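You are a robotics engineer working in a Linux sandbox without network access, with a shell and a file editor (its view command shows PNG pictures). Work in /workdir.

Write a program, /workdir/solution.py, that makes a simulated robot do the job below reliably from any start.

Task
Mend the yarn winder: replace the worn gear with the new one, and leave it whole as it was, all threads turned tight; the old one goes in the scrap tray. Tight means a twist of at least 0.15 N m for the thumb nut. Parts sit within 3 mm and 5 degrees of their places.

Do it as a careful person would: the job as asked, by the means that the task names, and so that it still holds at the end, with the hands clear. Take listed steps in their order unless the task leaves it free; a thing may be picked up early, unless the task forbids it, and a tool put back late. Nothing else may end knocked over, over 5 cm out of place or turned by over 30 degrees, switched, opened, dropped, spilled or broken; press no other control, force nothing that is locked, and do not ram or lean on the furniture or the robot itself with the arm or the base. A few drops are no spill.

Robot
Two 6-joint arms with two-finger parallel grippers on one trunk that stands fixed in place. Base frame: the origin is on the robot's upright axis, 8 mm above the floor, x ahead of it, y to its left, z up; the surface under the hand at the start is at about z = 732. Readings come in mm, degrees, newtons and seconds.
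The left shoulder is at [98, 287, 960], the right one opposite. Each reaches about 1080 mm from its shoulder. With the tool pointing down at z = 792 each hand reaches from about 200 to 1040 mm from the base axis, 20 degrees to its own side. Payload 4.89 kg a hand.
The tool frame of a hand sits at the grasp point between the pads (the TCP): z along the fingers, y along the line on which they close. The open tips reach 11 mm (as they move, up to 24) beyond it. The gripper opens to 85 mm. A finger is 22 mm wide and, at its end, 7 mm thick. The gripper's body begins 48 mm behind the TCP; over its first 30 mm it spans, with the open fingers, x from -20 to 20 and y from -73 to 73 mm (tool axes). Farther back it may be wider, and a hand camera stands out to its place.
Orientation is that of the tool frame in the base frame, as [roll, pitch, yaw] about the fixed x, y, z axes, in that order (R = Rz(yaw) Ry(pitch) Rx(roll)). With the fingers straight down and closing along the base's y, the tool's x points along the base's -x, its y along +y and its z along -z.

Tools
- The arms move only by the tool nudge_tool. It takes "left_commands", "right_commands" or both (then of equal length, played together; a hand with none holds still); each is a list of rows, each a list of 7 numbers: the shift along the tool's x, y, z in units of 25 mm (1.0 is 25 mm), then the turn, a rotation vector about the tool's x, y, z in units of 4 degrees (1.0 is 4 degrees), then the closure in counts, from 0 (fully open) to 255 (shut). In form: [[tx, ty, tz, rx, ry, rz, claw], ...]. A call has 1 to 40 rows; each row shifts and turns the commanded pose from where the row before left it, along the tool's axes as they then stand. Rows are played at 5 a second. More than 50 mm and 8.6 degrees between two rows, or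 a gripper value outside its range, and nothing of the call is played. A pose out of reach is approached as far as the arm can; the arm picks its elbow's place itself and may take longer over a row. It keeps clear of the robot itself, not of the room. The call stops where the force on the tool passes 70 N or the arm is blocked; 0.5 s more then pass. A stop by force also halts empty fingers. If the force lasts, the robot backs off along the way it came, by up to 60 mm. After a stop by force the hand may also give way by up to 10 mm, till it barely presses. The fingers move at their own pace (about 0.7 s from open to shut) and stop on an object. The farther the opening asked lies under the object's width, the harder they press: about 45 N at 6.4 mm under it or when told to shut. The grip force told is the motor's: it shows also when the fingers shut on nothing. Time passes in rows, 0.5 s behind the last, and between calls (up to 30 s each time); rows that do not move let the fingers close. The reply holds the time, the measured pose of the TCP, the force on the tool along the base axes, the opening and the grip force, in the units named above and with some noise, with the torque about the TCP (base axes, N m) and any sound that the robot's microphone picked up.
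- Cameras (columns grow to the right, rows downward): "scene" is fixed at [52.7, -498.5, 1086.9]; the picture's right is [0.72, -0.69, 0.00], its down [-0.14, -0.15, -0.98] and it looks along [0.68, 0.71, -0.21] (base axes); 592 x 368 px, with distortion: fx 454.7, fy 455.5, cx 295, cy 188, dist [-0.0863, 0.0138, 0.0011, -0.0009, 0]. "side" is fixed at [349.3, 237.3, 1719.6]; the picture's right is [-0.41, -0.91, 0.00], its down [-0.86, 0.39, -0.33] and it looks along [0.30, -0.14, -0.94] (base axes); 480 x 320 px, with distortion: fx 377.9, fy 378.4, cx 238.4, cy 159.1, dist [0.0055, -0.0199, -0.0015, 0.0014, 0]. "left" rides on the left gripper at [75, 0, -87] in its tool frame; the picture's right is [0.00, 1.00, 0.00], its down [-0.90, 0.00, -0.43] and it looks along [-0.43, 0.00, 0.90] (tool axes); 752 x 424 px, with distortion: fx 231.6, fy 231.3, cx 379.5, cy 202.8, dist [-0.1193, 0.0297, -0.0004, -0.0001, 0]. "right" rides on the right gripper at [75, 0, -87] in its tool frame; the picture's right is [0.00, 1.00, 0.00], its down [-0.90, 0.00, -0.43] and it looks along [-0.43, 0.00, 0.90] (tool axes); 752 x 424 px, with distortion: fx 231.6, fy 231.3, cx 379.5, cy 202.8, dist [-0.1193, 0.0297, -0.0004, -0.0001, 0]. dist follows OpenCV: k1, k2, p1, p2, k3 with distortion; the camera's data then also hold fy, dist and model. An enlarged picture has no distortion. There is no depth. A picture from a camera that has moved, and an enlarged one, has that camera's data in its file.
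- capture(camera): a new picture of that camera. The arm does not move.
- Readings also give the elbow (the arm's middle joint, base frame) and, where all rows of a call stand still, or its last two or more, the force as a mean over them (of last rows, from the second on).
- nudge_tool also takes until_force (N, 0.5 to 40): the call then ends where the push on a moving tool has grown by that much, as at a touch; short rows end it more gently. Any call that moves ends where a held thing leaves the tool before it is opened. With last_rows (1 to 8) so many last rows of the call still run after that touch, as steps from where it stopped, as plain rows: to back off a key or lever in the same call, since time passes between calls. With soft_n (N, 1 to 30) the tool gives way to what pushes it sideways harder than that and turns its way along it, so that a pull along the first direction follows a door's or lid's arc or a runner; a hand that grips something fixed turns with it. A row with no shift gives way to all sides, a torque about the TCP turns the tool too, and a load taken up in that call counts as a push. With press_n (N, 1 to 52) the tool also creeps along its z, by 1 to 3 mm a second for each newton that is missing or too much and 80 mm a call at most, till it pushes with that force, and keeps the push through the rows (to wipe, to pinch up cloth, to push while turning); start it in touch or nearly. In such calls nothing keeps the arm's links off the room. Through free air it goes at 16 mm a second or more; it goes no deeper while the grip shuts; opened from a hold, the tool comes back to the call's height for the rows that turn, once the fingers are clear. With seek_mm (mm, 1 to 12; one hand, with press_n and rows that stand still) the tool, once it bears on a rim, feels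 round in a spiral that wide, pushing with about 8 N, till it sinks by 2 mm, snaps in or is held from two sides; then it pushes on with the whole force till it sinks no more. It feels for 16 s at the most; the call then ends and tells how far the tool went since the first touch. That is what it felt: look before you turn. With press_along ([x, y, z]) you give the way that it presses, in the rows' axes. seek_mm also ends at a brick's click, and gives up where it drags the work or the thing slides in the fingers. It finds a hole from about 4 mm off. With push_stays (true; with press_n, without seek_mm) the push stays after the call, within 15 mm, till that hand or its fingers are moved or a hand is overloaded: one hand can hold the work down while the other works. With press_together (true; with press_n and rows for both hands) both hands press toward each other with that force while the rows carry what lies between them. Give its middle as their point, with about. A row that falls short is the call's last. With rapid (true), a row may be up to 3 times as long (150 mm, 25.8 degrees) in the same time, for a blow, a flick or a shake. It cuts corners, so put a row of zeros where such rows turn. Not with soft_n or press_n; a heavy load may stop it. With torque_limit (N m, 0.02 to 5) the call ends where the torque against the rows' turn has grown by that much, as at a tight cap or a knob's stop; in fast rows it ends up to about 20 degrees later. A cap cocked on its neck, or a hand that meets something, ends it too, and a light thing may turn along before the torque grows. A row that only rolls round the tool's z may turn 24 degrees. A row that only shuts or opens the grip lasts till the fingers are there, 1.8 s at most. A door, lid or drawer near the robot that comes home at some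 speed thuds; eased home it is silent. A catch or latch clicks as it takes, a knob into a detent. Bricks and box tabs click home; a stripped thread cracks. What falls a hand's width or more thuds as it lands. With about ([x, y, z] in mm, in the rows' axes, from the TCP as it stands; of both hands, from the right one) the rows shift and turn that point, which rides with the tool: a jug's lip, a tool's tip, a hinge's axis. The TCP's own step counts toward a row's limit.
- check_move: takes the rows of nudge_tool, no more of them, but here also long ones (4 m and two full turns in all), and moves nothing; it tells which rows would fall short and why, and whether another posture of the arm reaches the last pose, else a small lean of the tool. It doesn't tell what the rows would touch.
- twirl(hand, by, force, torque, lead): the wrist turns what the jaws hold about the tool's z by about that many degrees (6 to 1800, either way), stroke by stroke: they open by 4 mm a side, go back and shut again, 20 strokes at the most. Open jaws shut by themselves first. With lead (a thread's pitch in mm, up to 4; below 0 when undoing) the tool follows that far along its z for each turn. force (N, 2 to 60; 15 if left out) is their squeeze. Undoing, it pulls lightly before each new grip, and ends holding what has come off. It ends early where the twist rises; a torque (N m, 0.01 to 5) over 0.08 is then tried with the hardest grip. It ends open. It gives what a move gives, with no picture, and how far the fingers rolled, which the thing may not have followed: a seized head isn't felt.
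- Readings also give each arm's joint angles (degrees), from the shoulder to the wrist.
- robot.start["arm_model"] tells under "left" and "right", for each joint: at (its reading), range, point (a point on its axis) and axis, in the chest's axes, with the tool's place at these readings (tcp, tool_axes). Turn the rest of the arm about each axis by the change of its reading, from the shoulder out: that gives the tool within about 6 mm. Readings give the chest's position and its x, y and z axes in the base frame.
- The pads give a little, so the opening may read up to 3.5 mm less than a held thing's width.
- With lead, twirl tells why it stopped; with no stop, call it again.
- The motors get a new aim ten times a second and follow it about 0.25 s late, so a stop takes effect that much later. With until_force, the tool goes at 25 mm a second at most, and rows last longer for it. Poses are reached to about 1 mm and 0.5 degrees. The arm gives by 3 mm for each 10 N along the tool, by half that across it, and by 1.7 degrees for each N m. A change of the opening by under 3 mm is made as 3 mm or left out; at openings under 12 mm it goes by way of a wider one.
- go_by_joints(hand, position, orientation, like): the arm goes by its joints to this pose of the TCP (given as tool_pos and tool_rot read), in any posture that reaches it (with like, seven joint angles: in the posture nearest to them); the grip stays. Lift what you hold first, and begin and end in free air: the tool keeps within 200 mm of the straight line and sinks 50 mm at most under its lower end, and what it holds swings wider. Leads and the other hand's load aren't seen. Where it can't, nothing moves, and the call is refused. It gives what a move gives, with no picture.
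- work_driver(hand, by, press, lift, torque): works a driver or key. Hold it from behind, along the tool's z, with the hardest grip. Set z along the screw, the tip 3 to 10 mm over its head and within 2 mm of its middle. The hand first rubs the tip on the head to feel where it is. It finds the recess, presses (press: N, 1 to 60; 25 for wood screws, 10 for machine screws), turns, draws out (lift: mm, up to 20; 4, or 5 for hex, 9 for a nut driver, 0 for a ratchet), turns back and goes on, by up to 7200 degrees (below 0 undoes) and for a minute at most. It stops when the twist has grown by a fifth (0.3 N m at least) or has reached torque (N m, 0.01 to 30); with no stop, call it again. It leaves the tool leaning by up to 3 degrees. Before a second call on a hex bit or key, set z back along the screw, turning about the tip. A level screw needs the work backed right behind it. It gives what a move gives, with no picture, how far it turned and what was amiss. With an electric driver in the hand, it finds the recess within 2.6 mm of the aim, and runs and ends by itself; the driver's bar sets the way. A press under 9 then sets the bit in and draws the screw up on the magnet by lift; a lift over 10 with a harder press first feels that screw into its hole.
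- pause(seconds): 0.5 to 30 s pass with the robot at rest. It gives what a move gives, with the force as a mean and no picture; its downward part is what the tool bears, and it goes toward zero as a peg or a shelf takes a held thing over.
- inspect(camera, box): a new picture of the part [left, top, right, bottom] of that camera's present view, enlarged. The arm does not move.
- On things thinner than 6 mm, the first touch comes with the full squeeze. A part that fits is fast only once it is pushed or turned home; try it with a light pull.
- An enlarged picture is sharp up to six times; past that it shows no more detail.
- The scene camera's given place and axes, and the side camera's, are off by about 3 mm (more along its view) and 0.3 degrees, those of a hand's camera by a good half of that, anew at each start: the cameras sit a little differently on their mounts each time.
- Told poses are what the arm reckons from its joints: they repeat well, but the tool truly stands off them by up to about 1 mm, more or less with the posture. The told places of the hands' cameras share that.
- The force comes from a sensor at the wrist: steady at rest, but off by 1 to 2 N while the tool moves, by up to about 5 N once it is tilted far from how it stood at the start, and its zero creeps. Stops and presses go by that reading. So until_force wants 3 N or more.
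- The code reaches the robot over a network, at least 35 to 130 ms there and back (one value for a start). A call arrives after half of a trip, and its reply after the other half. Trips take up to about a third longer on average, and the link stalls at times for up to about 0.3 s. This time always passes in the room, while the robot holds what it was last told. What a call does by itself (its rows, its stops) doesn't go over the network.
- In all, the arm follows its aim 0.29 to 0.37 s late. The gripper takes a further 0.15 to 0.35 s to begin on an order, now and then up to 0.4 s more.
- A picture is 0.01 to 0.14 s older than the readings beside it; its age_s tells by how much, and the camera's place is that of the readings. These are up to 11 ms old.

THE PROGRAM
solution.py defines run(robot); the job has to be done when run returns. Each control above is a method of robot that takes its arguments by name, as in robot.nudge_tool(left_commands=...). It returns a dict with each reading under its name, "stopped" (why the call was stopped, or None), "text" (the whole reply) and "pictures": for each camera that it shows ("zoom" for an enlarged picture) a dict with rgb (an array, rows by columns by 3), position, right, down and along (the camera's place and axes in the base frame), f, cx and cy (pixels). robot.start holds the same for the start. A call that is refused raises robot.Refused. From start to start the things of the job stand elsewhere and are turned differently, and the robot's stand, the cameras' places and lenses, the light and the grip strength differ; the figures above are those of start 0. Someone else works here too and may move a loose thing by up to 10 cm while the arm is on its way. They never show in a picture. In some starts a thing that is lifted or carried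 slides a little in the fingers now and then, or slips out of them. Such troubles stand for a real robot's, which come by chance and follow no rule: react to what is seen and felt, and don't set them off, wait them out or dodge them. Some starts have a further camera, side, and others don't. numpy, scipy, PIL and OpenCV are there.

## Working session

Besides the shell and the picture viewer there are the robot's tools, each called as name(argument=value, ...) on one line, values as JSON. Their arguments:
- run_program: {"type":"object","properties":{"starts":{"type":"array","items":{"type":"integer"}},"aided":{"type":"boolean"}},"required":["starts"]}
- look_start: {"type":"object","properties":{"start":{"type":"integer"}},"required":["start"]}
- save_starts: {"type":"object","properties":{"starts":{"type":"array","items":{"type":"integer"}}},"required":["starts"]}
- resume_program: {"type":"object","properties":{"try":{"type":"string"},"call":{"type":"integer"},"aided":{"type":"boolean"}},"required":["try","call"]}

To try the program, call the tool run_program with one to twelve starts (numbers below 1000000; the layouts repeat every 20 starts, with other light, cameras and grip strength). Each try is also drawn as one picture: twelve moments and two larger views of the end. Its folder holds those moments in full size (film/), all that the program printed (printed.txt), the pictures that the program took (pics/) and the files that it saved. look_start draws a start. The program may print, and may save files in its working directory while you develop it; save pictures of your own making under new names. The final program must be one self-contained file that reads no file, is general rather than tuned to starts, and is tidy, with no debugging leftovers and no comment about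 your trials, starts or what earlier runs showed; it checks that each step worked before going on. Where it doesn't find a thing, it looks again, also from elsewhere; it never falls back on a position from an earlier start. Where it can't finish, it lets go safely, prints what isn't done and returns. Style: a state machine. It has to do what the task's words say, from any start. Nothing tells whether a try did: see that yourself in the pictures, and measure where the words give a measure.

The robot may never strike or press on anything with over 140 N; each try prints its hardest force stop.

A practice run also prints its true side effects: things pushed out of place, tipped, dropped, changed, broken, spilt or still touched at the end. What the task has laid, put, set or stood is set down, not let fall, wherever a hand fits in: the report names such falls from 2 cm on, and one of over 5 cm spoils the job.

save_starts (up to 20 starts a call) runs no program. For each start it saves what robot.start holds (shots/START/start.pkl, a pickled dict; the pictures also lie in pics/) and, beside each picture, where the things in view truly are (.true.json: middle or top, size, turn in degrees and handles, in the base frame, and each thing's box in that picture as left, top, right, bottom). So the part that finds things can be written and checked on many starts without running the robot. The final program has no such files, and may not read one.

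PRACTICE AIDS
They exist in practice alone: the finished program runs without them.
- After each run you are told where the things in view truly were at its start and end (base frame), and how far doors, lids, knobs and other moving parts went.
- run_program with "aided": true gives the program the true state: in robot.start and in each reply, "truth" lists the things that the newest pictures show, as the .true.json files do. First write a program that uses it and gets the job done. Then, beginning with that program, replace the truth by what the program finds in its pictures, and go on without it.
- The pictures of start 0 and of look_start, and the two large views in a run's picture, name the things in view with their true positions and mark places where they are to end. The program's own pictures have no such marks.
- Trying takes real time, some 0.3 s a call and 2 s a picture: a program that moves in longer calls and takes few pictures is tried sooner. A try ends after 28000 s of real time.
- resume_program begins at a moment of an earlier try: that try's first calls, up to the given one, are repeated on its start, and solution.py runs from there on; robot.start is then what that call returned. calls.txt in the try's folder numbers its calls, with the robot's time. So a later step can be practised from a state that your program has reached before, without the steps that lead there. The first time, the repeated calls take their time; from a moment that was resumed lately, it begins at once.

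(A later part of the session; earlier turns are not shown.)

```bash
cd /workdir && cat p2_arm.py p2_things.py
```

```text
# ---------------------------------------------------------------- arms

TOOL_AXES = Pose(R=[[0, -1, 0], [-1, 0, 0], [0, 0, -1]])  # between the tool's axes and the hand's
WIDE_OPEN = 85
TRAVEL_HEIGHT = 175     # an empty hand clears the whole winder
VIEW_HEIGHT = 300
EASY_REACH = 820        # from the shoulder's upright axis, at any working height


class Trouble(Exception):
    """A step did not go as it should."""


def camera_pose(data):
    axes = np.array([data["right"], data["down"], data["along"]], float).T
    return Pose(data["position"], Rotation.from_matrix(axes).as_matrix())


def overhead(hand):
    return upright(hand.p, hand.yaw).at_height(max(hand.z, TRAVEL_HEIGHT))


class Arm:
    """One arm with its camera. Some methods build rows for nudge_tool, and play() sends them."""

    def __init__(self, robot, side, frame):
        self.robot, self.side, self.reply = robot, side, robot.start
        self.frame = frame              # the winder in the base frame, as this arm reckons it
        self.lens = robot.start["pictures"][side]
        self.mount = (frame @ self.pose).inv @ camera_pose(self.lens)
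        self.mount_error = np.zeros(3)
        model = robot.start["arm_model"][side]
        self.shoulder = np.add(robot.start["chest position"], model["point"][0])
        self.outward = np.sign(self.shoulder[1])
        self.wrist_sense = -np.sign(np.dot(model["axis"][-1], model["tool_axes"][2]))
        self.opening = WIDE_OPEN
        self.calibrated = False
        self.heard = ""

    def reading(self, name):
        return self.reply[f"{self.side}_{name}"]

    @property
    def pose(self):
        turn = Rotation.from_euler("xyz", self.reading("tool_rot"), degrees=True).as_matrix()
        return self.frame.inv @ Pose(self.reading("tool_pos"), turn) @ TOOL_AXES

    @property
    def width(self):
        return float(np.clip(self.reading("gripper_width"), 0, WIDE_OPEN))

    @property
    def push(self):
        return self.reading("force")[2]

    @property
    def twist(self):
        return self.reading("torque")[2]

    @property
    def wrist(self):
        """The last joint's angle, anticlockwise from above."""
        return self.wrist_sense * self.reading("joint angles")[-1]

    def stretch(self, point):
        return apart(self.frame(point), self.shoulder)

    def within_reach(self, point):
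        """A level pose at the point, or nearer to the shoulder where that is too far."""
        back = (self.frame.inv(self.shoulder) - point) * (1, 1, 0)
        return upright(point + back * max(0.0, 1 - EASY_REACH / self.stretch(point)))

    def wrist_joints(self, hand):
        """Where the wrist's three joints are for a pose of the hand; None if it is out of reach."""
        shoulder, last = self.frame.inv(self.shoulder), hand(242 * UP)
        x, y, _ = last - shoulder
        heading = np.arctan2(y, x) + self.outward * np.arcsin(min(1, 134 / np.hypot(x, y)))
        across = polar(1, np.degrees(heading) + 90, 0)
        link = np.cross(across, hand.R[:, 2])
        link /= norm(link)
        first = last - 100 * link + 130 * self.outward * across
        if 230 < norm(first - shoulder) < 810 and link @ hand.R[:, 1] > -0.96:
            return np.array([first, last - 100 * link, last])
        return None

    def row(self, shift=(0, 0, 0), turn=(0, 0, 0)):
        closure = 255 * (1 - self.opening / WIDE_OPEN)
        return [float(x) for x in (*TOOL_AXES(shift) / 25, *TOOL_AXES(turn) / 4, closure)]

    def wait(self, rows):
        return [self.row()] * rows

    def jaws(self, opening):
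        self.opening = opening
        return self.wait(1)

    def rise(self, by, pace=4):
        n = int(abs(by) / pace) + 1
        return [self.row(self.pose.R.T @ UP * by / n)] * n

    def roll(self, by, pace=22, pitch=0):
        """Turn about the fingers' axis, anticlockwise from above, following a thread's pitch."""
        n = int(abs(by) / pace) + 1
        heights = np.linspace(0, pitch * by / 360, n + 1).round(1)
        return [self.row(UP * step, UP * by / n) for step in np.diff(heights)]

    def way(self, *goals, pace=45):
        """Straight lines through the goals, at a slower pace where they lead down among things."""
        rows, here = [], self.pose
        for goal in goals:
            down = goal.z < min(here.z, TRAVEL_HEIGHT) - 1
            for there in between(here, goal, min(pace, 12) if down else pace):
                step, here = here.inv @ there, there
                rows.append(self.row(step.p, rotvec(step.R)))
        return rows

    def play(self, rows, **guard):
        """Play rows; tells whether the guard (a touch, a twist, a seek) ended them early."""
        for first in range(0, len(rows), 40):
            commands = {f"{self.side}_commands": rows[first:first + 40]}
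            self.reply = self.robot.nudge_tool(**commands, **guard)
            lines, stopped = self.reply["text"].splitlines(), self.reply["stopped"]
            self.heard += "".join(line for line in lines if line.startswith("heard"))
            if "out of reach" in self.reply["text"]:
                raise Trouble(f"the {self.side} arm fell short")
            if stopped and (not guard or "passed its limit" in stopped):
                raise Trouble(stopped)
            if stopped:
                return True
        return False

    def travel(self, goal, opening=WIDE_OPEN):
        """Take the empty hand to a pose, over the top of everything."""
        here, self.opening = self.pose, opening
        over = [overhead(q) for q in (here, goal) if q.z < TRAVEL_HEIGHT]
        change = here.inv @ goal
        near = apart(here.p, goal.p) < 15 and abs(change.yaw) < 30 and change.tilt < 8
        self.play(self.way(*([] if near else over), goal) + self.wait(1))

    def settle(self, goal):
        """Take out what is left of the error after a longer move."""
        for _ in range(3):
            error = self.pose.inv @ goal
            if norm(error.p * (1, 1, 0.6)) < 0.5 and norm(rotvec(error.R)) < 0.4:
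                return
            self.play(self.way(goal, pace=10))

    def withdraw(self):
        """Back to its own side, out of the other arm's way."""
        goal = upright(self.frame.inv(self.shoulder + (390, 80 * self.outward, 0)))
        if apart(goal.p, self.pose.p) > 30:
            self.travel(goal.at_height(VIEW_HEIGHT), self.opening)

    def look(self, point, span):
        """An enlarged picture that reaches at least span mm to all sides of a point."""
        camera = Camera(self.lens, self.pose @ self.mount)
        share = np.clip(2 * span * camera.scale(point) / camera.size[1], 1 / 6, 1)
        half = share * camera.size / 2
        middle = np.clip(camera.pixel(point), half, camera.size - half)
        box = [int(round(x)) for x in (*(middle - half), *(middle + half))]
        data = self.robot.inspect(camera=self.side, box=box)["pictures"]["zoom"]
        hand = self.frame.inv @ camera_pose(data) @ self.mount.inv
        return Picture(data, hand @ Pose(self.mount_error) @ self.mount, hand, hand_shape(self.width))

    def check_mount(self):
        """Find where the camera truly sits, from how it sees the open fingers."""
        picture = self.look(self.pose((0, 0, 0)), 42)
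        picture.fingers = Shape()
        guesses = [picture.hand.raised(z) for z in range(-10, 11, 2)]
        pads = picture.find(pads_shape(), guesses, 10, (3, 3, 3, 0, 0, 0))[0]
        if pads.score > 0.7:
            self.mount_error = self.mount_error - picture.hand.inv(pads.pose.p)
        return pads.score > 0.7


# ---------------------------------------------------------------- things

SEEN = 0.45     # the least score at which a thing with clear edges counts as found
MAX_LEAN = 45   # of the hand, with its finger tips at the table


class Fixing(Enum):
    LOOSE = auto()
    SNAP = auto()
    THREAD = auto()


@dataclass
class Grip:
    """A place where the pads can hold a thing, and how the hand may be turned against it."""
    height: float
    width: float
    spins: Sequence = range(0, 360, 5)
    pitches: Sequence = range(-180, 180, 5)
    rolls: Sequence = (0,)

    @property
    def depth(self):
        """From the tool's centre point to where the pads bear."""
        return finger_length(self.width) - 6.5


def by_ends(height):
    return Grip(height / 2, height, pitches=[180], rolls=(-90, 90))


@dataclass(eq=False)
class Thing:
    name: str
    shape: Shape
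    height: float
    span: float                 # a picture of it has to reach this far from its middle
    grips: Sequence = ()        # it is fitted by the first, with the hand along its axis
    tilts: Sequence = (0,)      # roughly how it may lie after a fall
    period: float = 1           # it looks the same after such a turn (1: round)
    yaw_step: float = 1         # turns that are tried when looking for it
    seat: Pose = None           # its foot's pose in the winder
    pin: float = 0              # the top of the shaft or stud that it goes on
    fixing: Fixing = Fixing.LOOSE
    least_score: float = SEEN
    pose: Pose = None           # where it was last seen
    tint: np.ndarray = None     # its colour, once seen, unless it is clear
    secured: bool = True        # set down, snapped on or screwed tight since it was last lifted

    def middle_at(self, pose):
        return pose(UP * self.height / 2)

    def bottom_at(self, pose):
        return pose(self.shape.cloud)[:, 2].min()

    @property
    def middle(self):
        return self.middle_at(self.pose)

    @property
    def on_pin(self):
        upright_part = self.pose is not None and self.seat is not None and self.pose.tilt < 15
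        return upright_part and apart(self.pose.p, self.seat.p) < 2.5 and self.pose.z < self.pin - 1

    @property
    def in_place(self):
        return self.on_pin and abs(self.pose.z - self.seat.z) < 1.5

    @property
    def yaw_play(self):
        return 3 if self.period > 1 else 0

    def spun(self, pose):
        """The pose in all turns about the thing's axis that are worth telling apart."""
        return [pose @ upright((0, 0, 0), wrapped(yaw, self.period))
                for yaw in np.arange(0, self.period, self.yaw_step)]

    def resting(self, point, turn):
        """The pose in which it rests on a level surface at a point, turned as given."""
        pose = Pose(R=turn)
        return Pose(point - np.r_[self.middle_at(pose)[:2], self.bottom_at(pose)], turn)

    def spot(self, picture, guesses, span, slack=0.0):
        """Where it shows, if it differs from a guess only by a level shift and a spin."""
        guesses = [pose for guess in guesses for pose in self.spun(guess)]
        fits = picture.find(self.shape, guesses, span, (4, 4, 1, 0, 0, self.yaw_play))
        return [fit for fit in fits if fit.score > self.least_score - slack]

    def spot_fallen(self, picture, around, span, levels):
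        """Where it shows, if it lies anyhow at about one of these levels."""
        spins = range(-30, 31, 10) if self.period == 180 else [0]
        rough = []
        for tilt in self.tilts:
            headings = spread(0, 360, 15 / (np.sin(np.radians(tilt)) + 1e-3))[1:]
            turns = [rotation(polar(tilt, heading, 0)) @ rotation((self.pose.yaw + spin) * UP)
                     for heading, spin in product(headings, spins)]
            guesses = [self.resting(np.r_[around[:2], z], R) for z, R in product(levels, turns)]
            rough += picture.find(self.shape, guesses, span, (4,) * 6, step=self.span / 20)[:2]
        fits = ranked(self.refine(picture, fit) for fit in ranked(rough)[:7])
        return [fit._replace(pose=self.grounded(picture, fit.pose)) for fit in fits
                if fit.score > self.least_score and self.bottom_at(fit.pose) > -25]

    def refine(self, picture, fit):
        for angle, step in ((10, 2), (4, 1)):
            middle = self.middle_at(fit.pose)
            depth = 0.025 * step * (middle - picture.pose.p)
            guesses = [Pose(k * depth) @ fit.pose.turned(turn, middle)
                       for k, turn in product((-1, 0, 1), grid(*[(-angle, 0, angle)] * 3))]
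            fit = picture.find(self.shape, guesses, 3 * step, (4,) * 6, step)[0]
        return picture.find(self.shape, self.spun(fit.pose), 2, (4,) * 6)[0]

    def grounded(self, picture, pose):
        """A picture tells little of depth: what seems to be near the table is taken to be on it."""
        bottom, sight = self.bottom_at(pose), self.middle_at(pose) - picture.pose.p
        return Pose(-sight * bottom / sight[2]) @ pose if bottom < 0.025 * norm(sight) else pose

    def grasps(self, yaw):
        """The ways to take it as (grip, hand's pose), best first; hands near a yaw are preferred.

        Where the hand cannot lean as far as the thing does, it should lean far enough to stand
        the thing up by leaning the other way.
        """
        options = []
        for rank, grip in enumerate(self.grips):
            angles = np.array(list(product(grip.spins, grip.rolls, grip.pitches)))
            turns = self.pose.R @ Rotation.from_euler("ZYX", angles, degrees=True).as_matrix()
            steep = turns[:, 2, 2] > np.cos(np.radians(MAX_LEAN + 1))
            for pitch, turn in zip(np.abs(angles[steep, 2]), turns[steep]):
                hand = Pose(self.pose(grip.height * UP), turn) @ Pose(grip.depth * UP)
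                cost = 50 * bool(rank or pitch) + 4 * max(0, pitch - MAX_LEAN)
                cost += max(hand.tilt, pitch) + 60 * abs(turn[2, 0]) + abs(hand.yaw - yaw) / 10
                if abs(hand.yaw) < 145:
                    options.append((cost, grip, hand))
        return [option[1:] for option in sorted(options, key=lambda option: option[0])]


def thumb_nut(side, x):
    return Thing(f"{side} thumb nut", nut_shape(), 16, 38, [Grip(11, 26), by_ends(16)],
                 (0, 22, 42, 65, 90, 145, 180), seat=Pose((x, 0, 49)), pin=60,
                 fixing=Fixing.THREAD, least_score=0.4)


def gear(age, least_score):
    grips = [Grip(19, 20, pitches=[0]), Grip(5, 48), by_ends(24)]
    return Thing(f"{age} gear", gear_shape(), 24, 48, grips, (0, 20, 50, 90, 133, 180), period=15,
                 yaw_step=3.75, seat=Pose((10, 0, 18)), pin=41, least_score=least_score)


def winding_cone():
    return Thing("winding cone", cone_shape(), 83, 62, [Grip(45, 33)], (0, 20, 75, 99),
                 seat=Pose((54, 0, 50)), pin=75, fixing=Fixing.SNAP)


def hand_wheel():
    grips = [Grip(18, 28, spins=range(-40, 41, 5), pitches=[0]), Grip(4, 68)]
    return Thing("hand wheel", wheel_shape(), 36, 55, grips, (0, 20, 50, 126, 180), period=360,
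                 yaw_step=12, seat=Pose((-54, 0, 50)), pin=75, fixing=Fixing.SNAP)


def gear_cover():
    grips = [Grip(15.5, 12, spins=(0, 180), pitches=[0])]
    return Thing("gear cover", cover_shape(), 28, 85, grips, (0, 18), period=180, yaw_step=2.5,
                 seat=Pose((0, 0, 43)), pin=75, least_score=0.33)


def scrap_tray():
    return Thing("scrap tray", tray_shape(), 22, 85, period=90, yaw_step=5, least_score=0.55)


class Table:
    """A map of the table in square cells: what is bare, and how high things stand."""

    CELL = 4
    PLACES = grid(np.arange(-700, 700, CELL), np.arange(-500, 500, CELL)).reshape(250, 350, 3)
    SPOTS = grid(np.arange(-330, 331, 15), np.arange(-270, -20, 15))

    def __init__(self):
        self.unfit = np.zeros(self.PLACES.shape[:2], bool)

    def cells(self, points):
        index = np.rint((points - self.PLACES[0, 0])[..., 1::-1] / self.CELL).astype(int)
        return tuple(np.moveaxis(np.clip(index, 0, np.array(self.unfit.shape) - 1), -1, 0))

    def survey(self, picture):
        """Rule out the cells that the picture does not show, or where it shows edges."""
        plain = cv2.GaussianBlur(picture.tensor[..., 2], (0, 0), 2) < 20
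        plain = sample(plain.astype(np.uint8), picture.pixel(self.PLACES))
        self.unfit = cv2.erode(plain, np.ones((9, 9), np.uint8)) == 0

    def rule_out(self, shape, pose):
        self.unfit[self.cells(pose(shape.cloud))] = True

    def skyline(self, obstacles, margin):
        heights = np.zeros(self.unfit.shape, np.float32)
        for shape, pose in obstacles:
            points = pose(shape.cloud)
            np.maximum.at(heights, self.cells(points), points[:, 2])
        heights = cv2.morphologyEx(heights, cv2.MORPH_CLOSE, np.ones((3, 3), np.uint8))
        size = 2 * round(margin / self.CELL) + 1
        return cv2.dilate(heights, cv2.getStructuringElement(cv2.MORPH_ELLIPSE, (size, size)))

    def clearance(self, skyline, points):
        """The least room in height under any of the points."""
        return float((points[..., 2] - skyline[self.cells(points)]).min())

    def free_spots(self, thing, obstacles):
        """Places to lay a thing aside: first the bare and roomy ones near its seat."""
        footprint = np.unique(thing.shape.cloud * (1, 1, 0) // self.CELL, axis=0) * self.CELL
        under = self.cells(self.SPOTS[:, None] + footprint)
        crowded = (self.skyline(obstacles, 36)[under] > 0).any(1)
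        cost = norm(self.SPOTS - thing.seat.p, axis=1)
        return self.SPOTS[np.argsort(cost + 2000 * self.unfit[under].mean(1) + 5000 * crowded)]
```

```bash
cd /workdir && sed -n 1,520p p2_job.py
```

```text
# ---------------------------------------------------------------- the job

class Aim(Enum):
    ASIDE = "take off the {}"
    SCRAP = "put the {} in the scrap tray"
    MOUNT = "fit the {}"


class State(Enum):
    FIND_WINDER = auto()
    SURVEY = auto()
    LOOK = auto()
    SEARCH = auto()
    GRASP = auto()
    MAKE_ROOM = auto()
    UNSCREW = auto()
    DRAW_OFF = auto()
    CARRY = auto()
    ALIGN = auto()
    SET_DOWN = auto()
    SLIP_ON = auto()
    PRESS_HOME = auto()
    SCREW_DOWN = auto()
    TIGHTEN = auto()
    LET_GO = auto()
    NEXT_STEP = auto()
    FINAL_CHECK = auto()
    FINISH = auto()
    RECOVER = auto()
    GIVE_UP = auto()
    DONE = auto()


RESTING_LEVELS = (0, 24, 49)    # table or tray, base or gears, cover
VIEW_YAWS = (0, 0, 70, -70)     # each setback brings the next one
TALLEST_PART = 84
PITCH = 1.25
STROKE = 240
FIRM = 0.25                     # N m; the task asks for 0.15
MOST_STATES = 700
TROUBLES_PER_STEP = 8


class Job:
    """Each state is the method of its name, which returns the next state.

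    A step moves one thing. It begins and ends with LOOK, and is repeated until the thing is
    seen where it belongs.
    """

    def __init__(self, robot):
        self.robot = robot
        ahead = upright((680, 0, 735), -90)
        self.arms = [Arm(robot, side, ahead) for side in ("right", "left")]
        self.table, self.frame = Table(), frame_shape()

        self.cone, self.wheel, self.cover = winding_cone(), hand_wheel(), gear_cover()
        self.worn, self.new, self.tray = gear("worn", 0.33), gear("new", SEEN), scrap_tray()
        left, right = thumb_nut("left", -125), thumb_nut("right", 125)
        stack = [self.cone, right, self.wheel, left, self.cover]
        for thing in stack + [self.worn]:
            thing.pose = thing.seat
        self.things = stack + [self.worn, self.new, self.tray]
        self.steps = [(thing, Aim.ASIDE) for thing in stack] + [(self.worn, Aim.SCRAP)]
        self.steps += [(thing, Aim.MOUNT) for thing in [self.new] + stack[::-1]]

        self.grip = None        # by which the thing is taken
        self.hold = None        # its pose in the hand's axes, while it is carried
        self.bound_for = None   # the aim of this carry: the step's, or ASIDE for a new grip
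        self.goal = None        # the place that it is carried to, with the hand's yaw there
        self.leads = None       # the search that is under way
        self.checked = False
        self.states = self.troubles = self.setbacks = 0

    def run(self):
        state = State.FIND_WINDER
        while state is not State.DONE:
            self.states += 1
            if self.states > MOST_STATES or self.troubles > TROUBLES_PER_STEP:
                state = State.GIVE_UP
            try:
                state = getattr(self, state.name.lower())()
            except (Trouble, self.robot.Refused) as trouble:
                print(f"{self.thing.name}, {state.name.lower()}: {trouble}")
                self.troubles += 1
                state = State.DONE if state is State.GIVE_UP else State.RECOVER

    # -------- what is known

    @property
    def thing(self):
        return self.steps[0][0]

    @property
    def aim(self):
        return self.steps[0][1]

    @property
    def gripping(self):
        return self.arm.opening < self.grip.width and -7 < self.arm.width - self.grip.width < 6

    @property
    def laden(self):
        """Whether the thing is still in the fingers, if only by a corner."""
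        return self.hold is not None and self.arm.width > self.arm.opening + 4

    def obstacles(self):
        others = [t for t in self.things if t.pose is not None and t is not self.thing]
        return [(self.frame, Pose())] + [(t.shape, t.pose) for t in others]

    def winder_shape(self):
        shape = Shape().add(self.frame)
        for thing in self.things:
            if thing.in_place and thing not in (self.worn, self.new):
                shape.add(thing.shape, thing.seat.p)
        return shape

    def is_another(self, thing, fit):
        """Whether what was found is a thing of the same make that is known to be there."""
        return any(apart(other.middle, thing.middle_at(fit.pose)) < 15 for other in self.things
                   if other is not thing and other.pose is not None and other.height == thing.height)

    def achieved(self):
        thing = self.thing
        if not thing.secured or thing.pose.tilt > 4:
            return False
        if self.aim is Aim.MOUNT:
            askew = thing is self.wheel and abs(wrapped(thing.pose.yaw - thing.seat.yaw)) > 4
            return thing.in_place and not askew
        if self.aim is Aim.SCRAP:
            return np.abs(self.tray.pose.inv(thing.pose.p)).max() < 32
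        return thing.pose.z < 3

    # -------- planning

    def places(self, aim):
        """Where the thing can go, best first. Room is kept for the cover until it is off."""
        if aim is not Aim.ASIDE:
            return [self.thing.seat.p if aim is Aim.MOUNT else self.tray.pose(4 * UP)]
        obstacles = self.obstacles()
        if (self.cover, Aim.ASIDE) in self.steps[1:]:
            kept = self.table.free_spots(self.cover, obstacles)[0]
            obstacles.append((self.cover.shape, Pose(kept)))
        return self.table.free_spots(self.thing, obstacles)

    def arm_fits(self, hand, skyline):
        """Whether the arm gets to a pose and back, with its wrist clear of things and leaflet."""
        joints, backed_off = (self.arm.wrist_joints(hand @ Pose(z * UP)) for z in (0, 45))
        return (joints is not None and backed_off is not None
                and self.table.clearance(skyline, joints) > 65
                and joints[-1, 1] < max(hand.p[1], 60) + 20)

    def plan_grasp(self):
        """The best grasp for which there is room, a little higher up where need be."""
        thing, obstacles = self.thing, self.obstacles()
        options = thing.grasps(self.arm.pose.yaw)
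        if thing.on_pin:
            return options[0]
        wide, swept = self.table.skyline(obstacles, 60), {}
        for grip in thing.grips:
            opened = hand_shape(grip.width + 12)
            swept[grip.width] = hand_shape(grip.width).add(opened).add(opened, 45 * UP).cloud
        for margin in (4, 0):
            skyline = self.table.skyline(obstacles, margin)
            for grip, hand in options:
                if self.arm_fits(hand, wide):
                    lift = -self.table.clearance(skyline, hand(swept[grip.width]))
                    if lift < 4.5 + hand.tilt / 8:
                        return grip, hand.raised(max(lift, 0))
        return None

    def plan_goal(self):
        """The best place, and for a leaning hand a yaw at which there is room for it."""
        obstacles, fingers = self.obstacles(), hand_shape(self.grip.width + 12).cloud
        skyline, wide = (self.table.skyline(obstacles, margin) for margin in (10, 60))
        for place, yaw in product(self.places(self.bound_for), (0, 45, -45, 90, -90, 130, -130)):
            self.goal = upright(place, yaw)
            hand = self.hand_at_goal()
            lift = -self.table.clearance(skyline, hand(fingers))
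            only_table = lift <= max(0, -hand(fingers)[:, 2].min())
            if self.bound_for is not Aim.ASIDE or (only_table and self.arm_fits(hand, wide)):
                return
        raise Trouble("there is no room to set it down")

    def hand_at_goal(self):
        """The hand's pose that stands the held thing on its goal, as upright as it can."""
        thing = self.thing
        x, y, z = UP if any(self.grip.rolls) else self.hold.R[:, 2]
        pitch = np.clip(np.degrees(np.arctan2(y, z)), -MAX_LEAN, MAX_LEAN)
        lean = rotation((0, -np.degrees(np.arcsin(x)), 0)) @ rotation((pitch, 0, 0))
        pose = thing.resting(self.goal.p, self.goal.R @ lean @ self.hold.R)
        if self.bound_for is Aim.MOUNT:
            pose = pose.turned(wrapped(thing.seat.yaw - pose.yaw, thing.period) * UP, pose.p)
        return pose @ self.hold.inv

    def over_goal(self, gap):
        """The hand's pose with the thing a little above what it goes on or into."""
        top = {Aim.MOUNT: self.thing.pin, Aim.SCRAP: self.tray.height, Aim.ASIDE: 4}[self.bound_for]
        return self.hand_at_goal().raised(top + gap + self.hold.tilt / 9 - self.goal.z)

    # -------- looking

    def choose_arm(self, *points):
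        """Go on with the same arm if it reaches the points easily, else with the nearer one."""
        def stretch(arm):
            return max(arm.stretch(point) for point in points)

        if stretch(self.arm) > EASY_REACH:
            self.arm = min(self.arms, key=stretch)
        for other in self.arms:
            if other is not self.arm:
                other.withdraw()
        if not self.arm.calibrated and not self.calibrate():
            raise Trouble(f"the {self.arm.side} camera could not make out the winder")
        return self.arm

    def calibrate(self):
        """Let the arm check its camera and take its own measure of where the winder is."""
        arm = self.arm
        for stand in ((0, 0, TRAVEL_HEIGHT), (0, -60, TRAVEL_HEIGHT + 30)):
            arm.travel(arm.within_reach(stand))
            if not arm.check_mount():
                continue
            guesses = [Pose(z * UP) for z in range(-12, 13, 3)]
            picture = arm.look(60 * UP, 98)
            fit = picture.find(self.winder_shape(), guesses, 12, (3, 3, 3, 0, 0, 2))[0]
            if fit.score > SEEN:
                arm.frame, arm.calibrated = arm.frame @ upright(fit.pose.p, fit.pose.yaw), True
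                return True
        return False

    def sweep(self, thing, around):
        """Yield where a thing shows from high up: around a point, then all over the table."""
        stands = [np.r_[around[:2], 0], *grid((0, -280, 280), (40, -170))]
        for stand, shift in product(stands, [np.zeros(3), *grid((-100, 100), (-80, 80))]):
            arm, middle = self.choose_arm(stand), stand + shift
            arm.travel(arm.within_reach((stand[0], min(stand[1], 100), VIEW_HEIGHT)))
            picture = arm.look(middle + UP * thing.height / 2, 90 + thing.span).only(thing.tint)
            fits = thing.spot(picture, [Pose(middle)], 115)
            if thing.pose is not None and thing.grips:
                fits += thing.spot_fallen(picture, middle, 115, RESTING_LEVELS)
            tried = []
            for fit in ranked(fits):
                place = thing.middle_at(fit.pose)
                if not self.is_another(thing, fit) and all(apart(place, p) > 15 for p in tried):
                    tried.append(place)
                    yield fit.pose

    def find_tray(self):
        tray = self.tray
        arm = self.choose_arm(tray.pose.p)
        arm.travel(arm.within_reach(tray.pose.p + (0, -20, TRAVEL_HEIGHT)))
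        fits = tray.spot(arm.look(tray.middle, 110), [tray.pose], 25)
        pose = fits[0].pose if fits else next(self.sweep(tray, tray.pose.p), None)
        if pose is None:
            raise Trouble("the scrap tray is nowhere to be seen")
        tray.pose = pose.at_height(0)

    # -------- states: finding

    def find_winder(self):
        arm = self.arm
        self.arms[1].withdraw()
        for stand in ((0, -20), (0, -170), (200, -20), (-120, -100)):
            arm.travel(arm.within_reach((*stand, VIEW_HEIGHT + 20)))
            picture = arm.look(np.array([*stand, 50]), 210)
            wheel = picture.find(self.wheel.shape, [Pose((*stand, 50))], 260, (4, 4, 0, 0, 0, 0))[0]
            guesses = [upright(wheel.pose.p, yaw) @ self.wheel.seat.inv for yaw in range(-90, 91, 2)]
            fit = picture.find(self.winder_shape(), guesses, 5, (4, 4, 10, 0, 0, 2))[0]
            if fit.score > SEEN - 0.1:
                before = arm.frame
                arm.frame = before @ upright(fit.pose.p, fit.pose.yaw)
                if self.calibrate():
                    self.arms[1].frame = arm.frame
                    return State.SURVEY
                arm.frame = before
        print("The winder is nowhere to be seen.")
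        return State.GIVE_UP

    def survey(self):
        """Find bare room on the table, the tray and the new gear before anything is taken apart."""
        self.arm.travel(self.arm.within_reach((0, -140, VIEW_HEIGHT)))
        self.table.survey(self.arm.look(np.array([0, -140, 0]), 230))
        for thing, end in ((self.tray, 1), (self.new, -1)):
            pose = next(self.sweep(thing, (185 * end, 40)), None)
            if pose is None:
                print(f"The {thing.name} is nowhere to be seen.")
                return State.GIVE_UP
            thing.pose = pose.at_height(0)
        return State.LOOK

    def hover(self):
        thing = self.thing
        if apart(self.arm.pose.p, thing.middle) > 15:
            self.choose_arm(thing.middle, self.places(self.aim)[0])
        cramped = thing.on_pin or thing.middle[1] > 110
        yaw = 0 if cramped else VIEW_YAWS[self.setbacks % len(VIEW_YAWS)]
        hand = upright(thing.middle, yaw).at_height(thing.pose(thing.shape.cloud)[:, 2].max() + 42)
        opening = thing.grips[0].width + 34 if thing.secured else WIDE_OPEN
        skyline = self.table.skyline(self.obstacles(), 4)
        room = self.table.clearance(skyline, hand(hand_shape(opening).cloud))
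        self.arm.travel(hand.raised(max(0, 4 - room)), opening)

    def measure(self, picture):
        """The thing's pose in a near picture. Where there is doubt, it may have fallen over."""
        thing, tinted = self.thing, picture.only(self.thing.tint)
        fits = []
        if thing.pose.tilt < 2:
            fits = thing.spot(tinted if self.leads else picture, [thing.pose], 20)
        if not fits or fits[0].score < thing.least_score + 0.25:
            levels = np.unique(np.maximum(thing.bottom_at(thing.pose) + np.array([-12, 0, 12]), 0))
            fallen = thing.spot_fallen(tinted, thing.middle, 20, levels)
            if not fits or (fallen and fallen[0].evidence > 1.1 * fits[0].evidence):
                fits = fallen
        if not fits or self.is_another(thing, fits[0]):
            return None
        pose = fits[0].pose
        return upright(pose.p, pose.yaw) if pose.tilt < 3 else pose

    def look(self):
        """Hover over the thing and measure it; the step is over if it is where it belongs."""
        thing = self.thing
        if self.aim is Aim.SCRAP and self.setbacks:
            self.find_tray()
        self.hover()
        picture = self.arm.look(thing.middle, thing.span)
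        pose = self.measure(picture)
        if pose is None:
            self.setbacks += 1
            return State.SEARCH
        if thing.secured and self.leads is None and thing is not self.cover:
            thing.tint = picture.tint(thing.shape, pose)
        before, thing.pose, self.leads = thing.middle, pose, None
        if self.achieved():
            return State.NEXT_STEP
        if self.aim is not Aim.MOUNT and thing.in_place and thing.secured:
            heir = self.new if thing is self.worn else thing
            heir.seat = upright(thing.seat.p, 0 if thing is self.cover else pose.yaw)
        return State.LOOK if apart(before, thing.middle) > 8 else State.GRASP

    def search(self):
        """Take up the next lead; LOOK comes back here if it is a false one."""
        self.leads = self.leads or self.sweep(self.thing, self.thing.middle)
        pose = next(self.leads, None)
        if pose is None:
            print(f"The {self.thing.name} is nowhere to be seen.")
            return State.GIVE_UP
        self.thing.pose = pose
        return State.LOOK

    # -------- states: taking

    def grasp(self):
        arm, thing = self.arm, self.thing
        grasp = self.plan_grasp()
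        if grasp is None:
            return State.MAKE_ROOM
        self.grip, hand = grasp
        top = hand.inv(thing.pose(thing.shape.cloud))[:, 2].max()
        arm.travel(hand @ Pose((top + 28) * UP), self.grip.width + 12)
        if arm.play(arm.way(hand, pace=5), until_force=5):
            if norm(arm.pose.p - hand.p) > 3:
                raise Trouble("the fingers touched something on the way down")
            hand = arm.pose.raised(1.5)
        fits = thing.spot(arm.look(thing.middle, thing.span), [thing.pose], 3, slack=0.1)
        if not fits or apart(fits[0].pose.p, thing.pose.p) > 4:
            raise Trouble("it is no longer between the fingers")
        arm.settle(Pose((fits[0].pose.p - thing.pose.p) * (1, 1, 0)) @ hand)
        thing.pose = fits[0].pose
        arm.play(arm.jaws(0))
        if not self.gripping:
            raise Trouble(f"the fingers shut to {arm.width:.0f} mm")
        to_secure = thing.on_pin and self.aim is Aim.MOUNT and not thing.secured
        if thing.on_pin and thing.fixing is Fixing.THREAD:
            return State.SCREW_DOWN if to_secure else State.UNSCREW
        if to_secure and thing.fixing is Fixing.SNAP:
            return State.PRESS_HOME
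        self.hold = arm.pose.inv @ thing.pose
        return State.DRAW_OFF

    def make_room(self):
        """Where a part that lies aside is in the hand's way, first put that one elsewhere."""
        middle = self.thing.middle
        near = [other for other in self.things if other is not self.thing and other.grips
                and other.secured and not other.on_pin and apart(other.middle, middle) < 90]
        if not near:
            raise Trouble("there is no room for the hand")
        other = min(near, key=lambda other: apart(other.middle, middle))
        other.secured = False
        self.table.rule_out(Shape().round(90, 0, 90, 1), Pose(middle))
        self.steps.insert(0, (other, Aim.SCRAP if other is self.worn else Aim.ASIDE))
        return State.LOOK

    def swing_to(self, end):
        """Rows that open the jaws and roll the hand towards one end (1 or -1) of its stroke."""
        arm = self.arm
        wrist = arm.wrist - arm.pose.yaw
        middle = np.clip(wrist, -45, 45) - wrist
        return arm.jaws(self.grip.width + 9) + arm.roll(middle + end * STROKE / 2 - arm.pose.yaw)

    def unscrew(self):
        """Turn the nut stroke by stroke, and feel with a light pull whether it has come off."""
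        arm, thing, pull = self.arm, self.thing, 3.5
        arm.play(self.swing_to(-1) + arm.wait(3))
        unloaded, back = arm.push, []
        while thing.pose.z < thing.pin - 2:
            arm.play(back + arm.jaws(0) + arm.roll(STROKE, pitch=PITCH) + arm.rise(pull) + arm.wait(2))
            if not self.gripping:
                raise Trouble("the fingers lost it")
            if arm.push > unloaded - 3:
                self.hold = Pose(-(self.grip.height + self.grip.depth) * UP)
                return State.DRAW_OFF
            thing.pose = thing.pose.raised(PITCH * STROKE / 360)
            back = arm.rise(-pull) + self.swing_to(-1)
        raise Trouble("it has not come off its thread")

    def draw_off(self):
        """Lift the thing slowly until it is clear of its pin, or of whatever it lay against."""
        arm, thing = self.arm, self.thing
        thing.secured = False
        ready = self.grip is thing.grips[0] and self.hold.tilt < 8
        self.bound_for = self.aim if ready else Aim.ASIDE
        rows = arm.rise(thing.pin + 8 - (arm.pose @ self.hold).z if thing.on_pin else 12)
        snapped = thing.on_pin and thing.fixing is Fixing.SNAP
        if arm.play(rows, **({} if snapped else {"until_force": 20})) or not self.gripping:
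            raise Trouble("it did not come away")
        return State.CARRY

    # -------- states: carrying

    def carry(self):
        arm, thing = self.arm, self.thing
        self.plan_goal()
        here, there = arm.pose, self.over_goal(12)
        track = [here.at_height(0)] + between(here.at_height(0), there.at_height(0), 8)
        skyline, fingers = self.table.skyline(self.obstacles(), 8), hand_shape(arm.width).cloud
        load = np.vstack([fingers, self.hold(thing.shape.cloud)])
        skyline = np.maximum(skyline, TALLEST_PART)
        height = 12 - min(self.table.clearance(skyline, pose(load)) for pose in track)
        arm.play(arm.way(here.at_height(height), there.at_height(height), there, pace=25))
        thing.pose = arm.pose @ self.hold
        return State.ALIGN

    def align(self):
        """See how the thing lies in the fingers and where it is to go, and line the two up."""
        arm, thing = self.arm, self.thing
        picture = arm.look(thing.middle, thing.span)
        play = (1, 4, 4, 5, 0.3, thing.yaw_play)
        guesses = [picture.hand @ self.hold.turned((pitch, 0, 0), -self.grip.depth * UP).raised(z)
                   for z, pitch in product(range(-9, 4, 3), range(-24, 25, 6))]
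        fit = picture.find(thing.shape, guesses, 8, play)[0]
        fit = picture.find(thing.shape, thing.spun(fit.pose), 2, play)[0]
        if fit.score < thing.least_score - 0.1 or not self.gripping:
            raise Trouble("it does not show in the fingers")
        self.hold = picture.hand.inv @ fit.pose
        if self.bound_for is not Aim.ASIDE:
            if self.hold.tilt > 8 or norm(self.hold((self.grip.height + self.grip.depth) * UP)) > 8:
                raise Trouble("it has slid too far in the fingers")
        if self.bound_for is Aim.MOUNT:
            fit = picture.fit(self.winder_shape(), Pose(), (0.5, 0.5, 0.1, 0, 0, 0.05), start=1.5)
            arm.frame = arm.frame @ upright(fit.pose.p, fit.pose.yaw)
        if self.bound_for is Aim.SCRAP:
            fits = self.tray.spot(arm.look(self.tray.middle, 200), [self.tray.pose], 110)
            if not fits:
                raise Trouble("the tray is not under the hand")
            self.tray.pose = fits[0].pose.at_height(0)
            if apart(self.tray.pose.p, self.goal.p) > 8:
                return State.CARRY
        arm.settle(self.over_goal(4))
        return State.SLIP_ON if self.bound_for is Aim.MOUNT else State.SET_DOWN

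    # -------- states: putting

    def lower(self):
        """Go down until the thing bears on something; tells how far it then is over its goal."""
        arm, goal = self.arm, self.hand_at_goal()
        arm.play(arm.rise(goal.z - 7 - arm.pose.z, pace=2.5), until_force=4)
        if not self.gripping:
            raise Trouble("the fingers lost it")
        return arm.pose.z - goal.z

    def set_down(self):
        allowed = 3 + self.arm.pose.tilt / 5  # leaning fingers may meet the table first
        if self.lower() > allowed and self.lower() > allowed:
            self.table.rule_out(self.thing.shape, self.goal)
            return State.CARRY
        self.thing.secured = True
        return State.LET_GO

    def slip_on(self):
        """Lower the thing onto its shaft or stud, feeling for the hole where it bears on a rim."""
        arm, thing = self.arm, self.thing
        allowed = {Fixing.LOOSE: 1.5, Fixing.SNAP: 5, Fixing.THREAD: 9}[thing.fixing]
        for _ in range(4):
            if self.lower() < allowed:
                thing.secured = thing.fixing is Fixing.LOOSE
                return State.PRESS_HOME if thing.fixing is Fixing.SNAP else State.LET_GO
            arm.play(arm.wait(3), press_n=8, seek_mm=4)
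        return State.CARRY

    def press_home(self):
        arm, thing = self.arm, self.thing
        arm.heard, thing.pose, self.hold = "", thing.seat, None
        for _ in range(14):
            arm.play(arm.rise(-3, pace=2))
            if "snap" in arm.heard or arm.push > 52:
                thing.secured = True
                break
        return State.LET_GO

    def screw_down(self):
        """Run the nut down with a light grip, which slips before the thread can come to harm."""
        arm, thing = self.arm, self.thing
        press, back = 1, []
        while thing.pose.z > thing.seat.z - 1:
            arm.play(back + self.swing_to(1) + arm.jaws(self.grip.width - 3) + arm.rise(-press))
            if not self.gripping:
```

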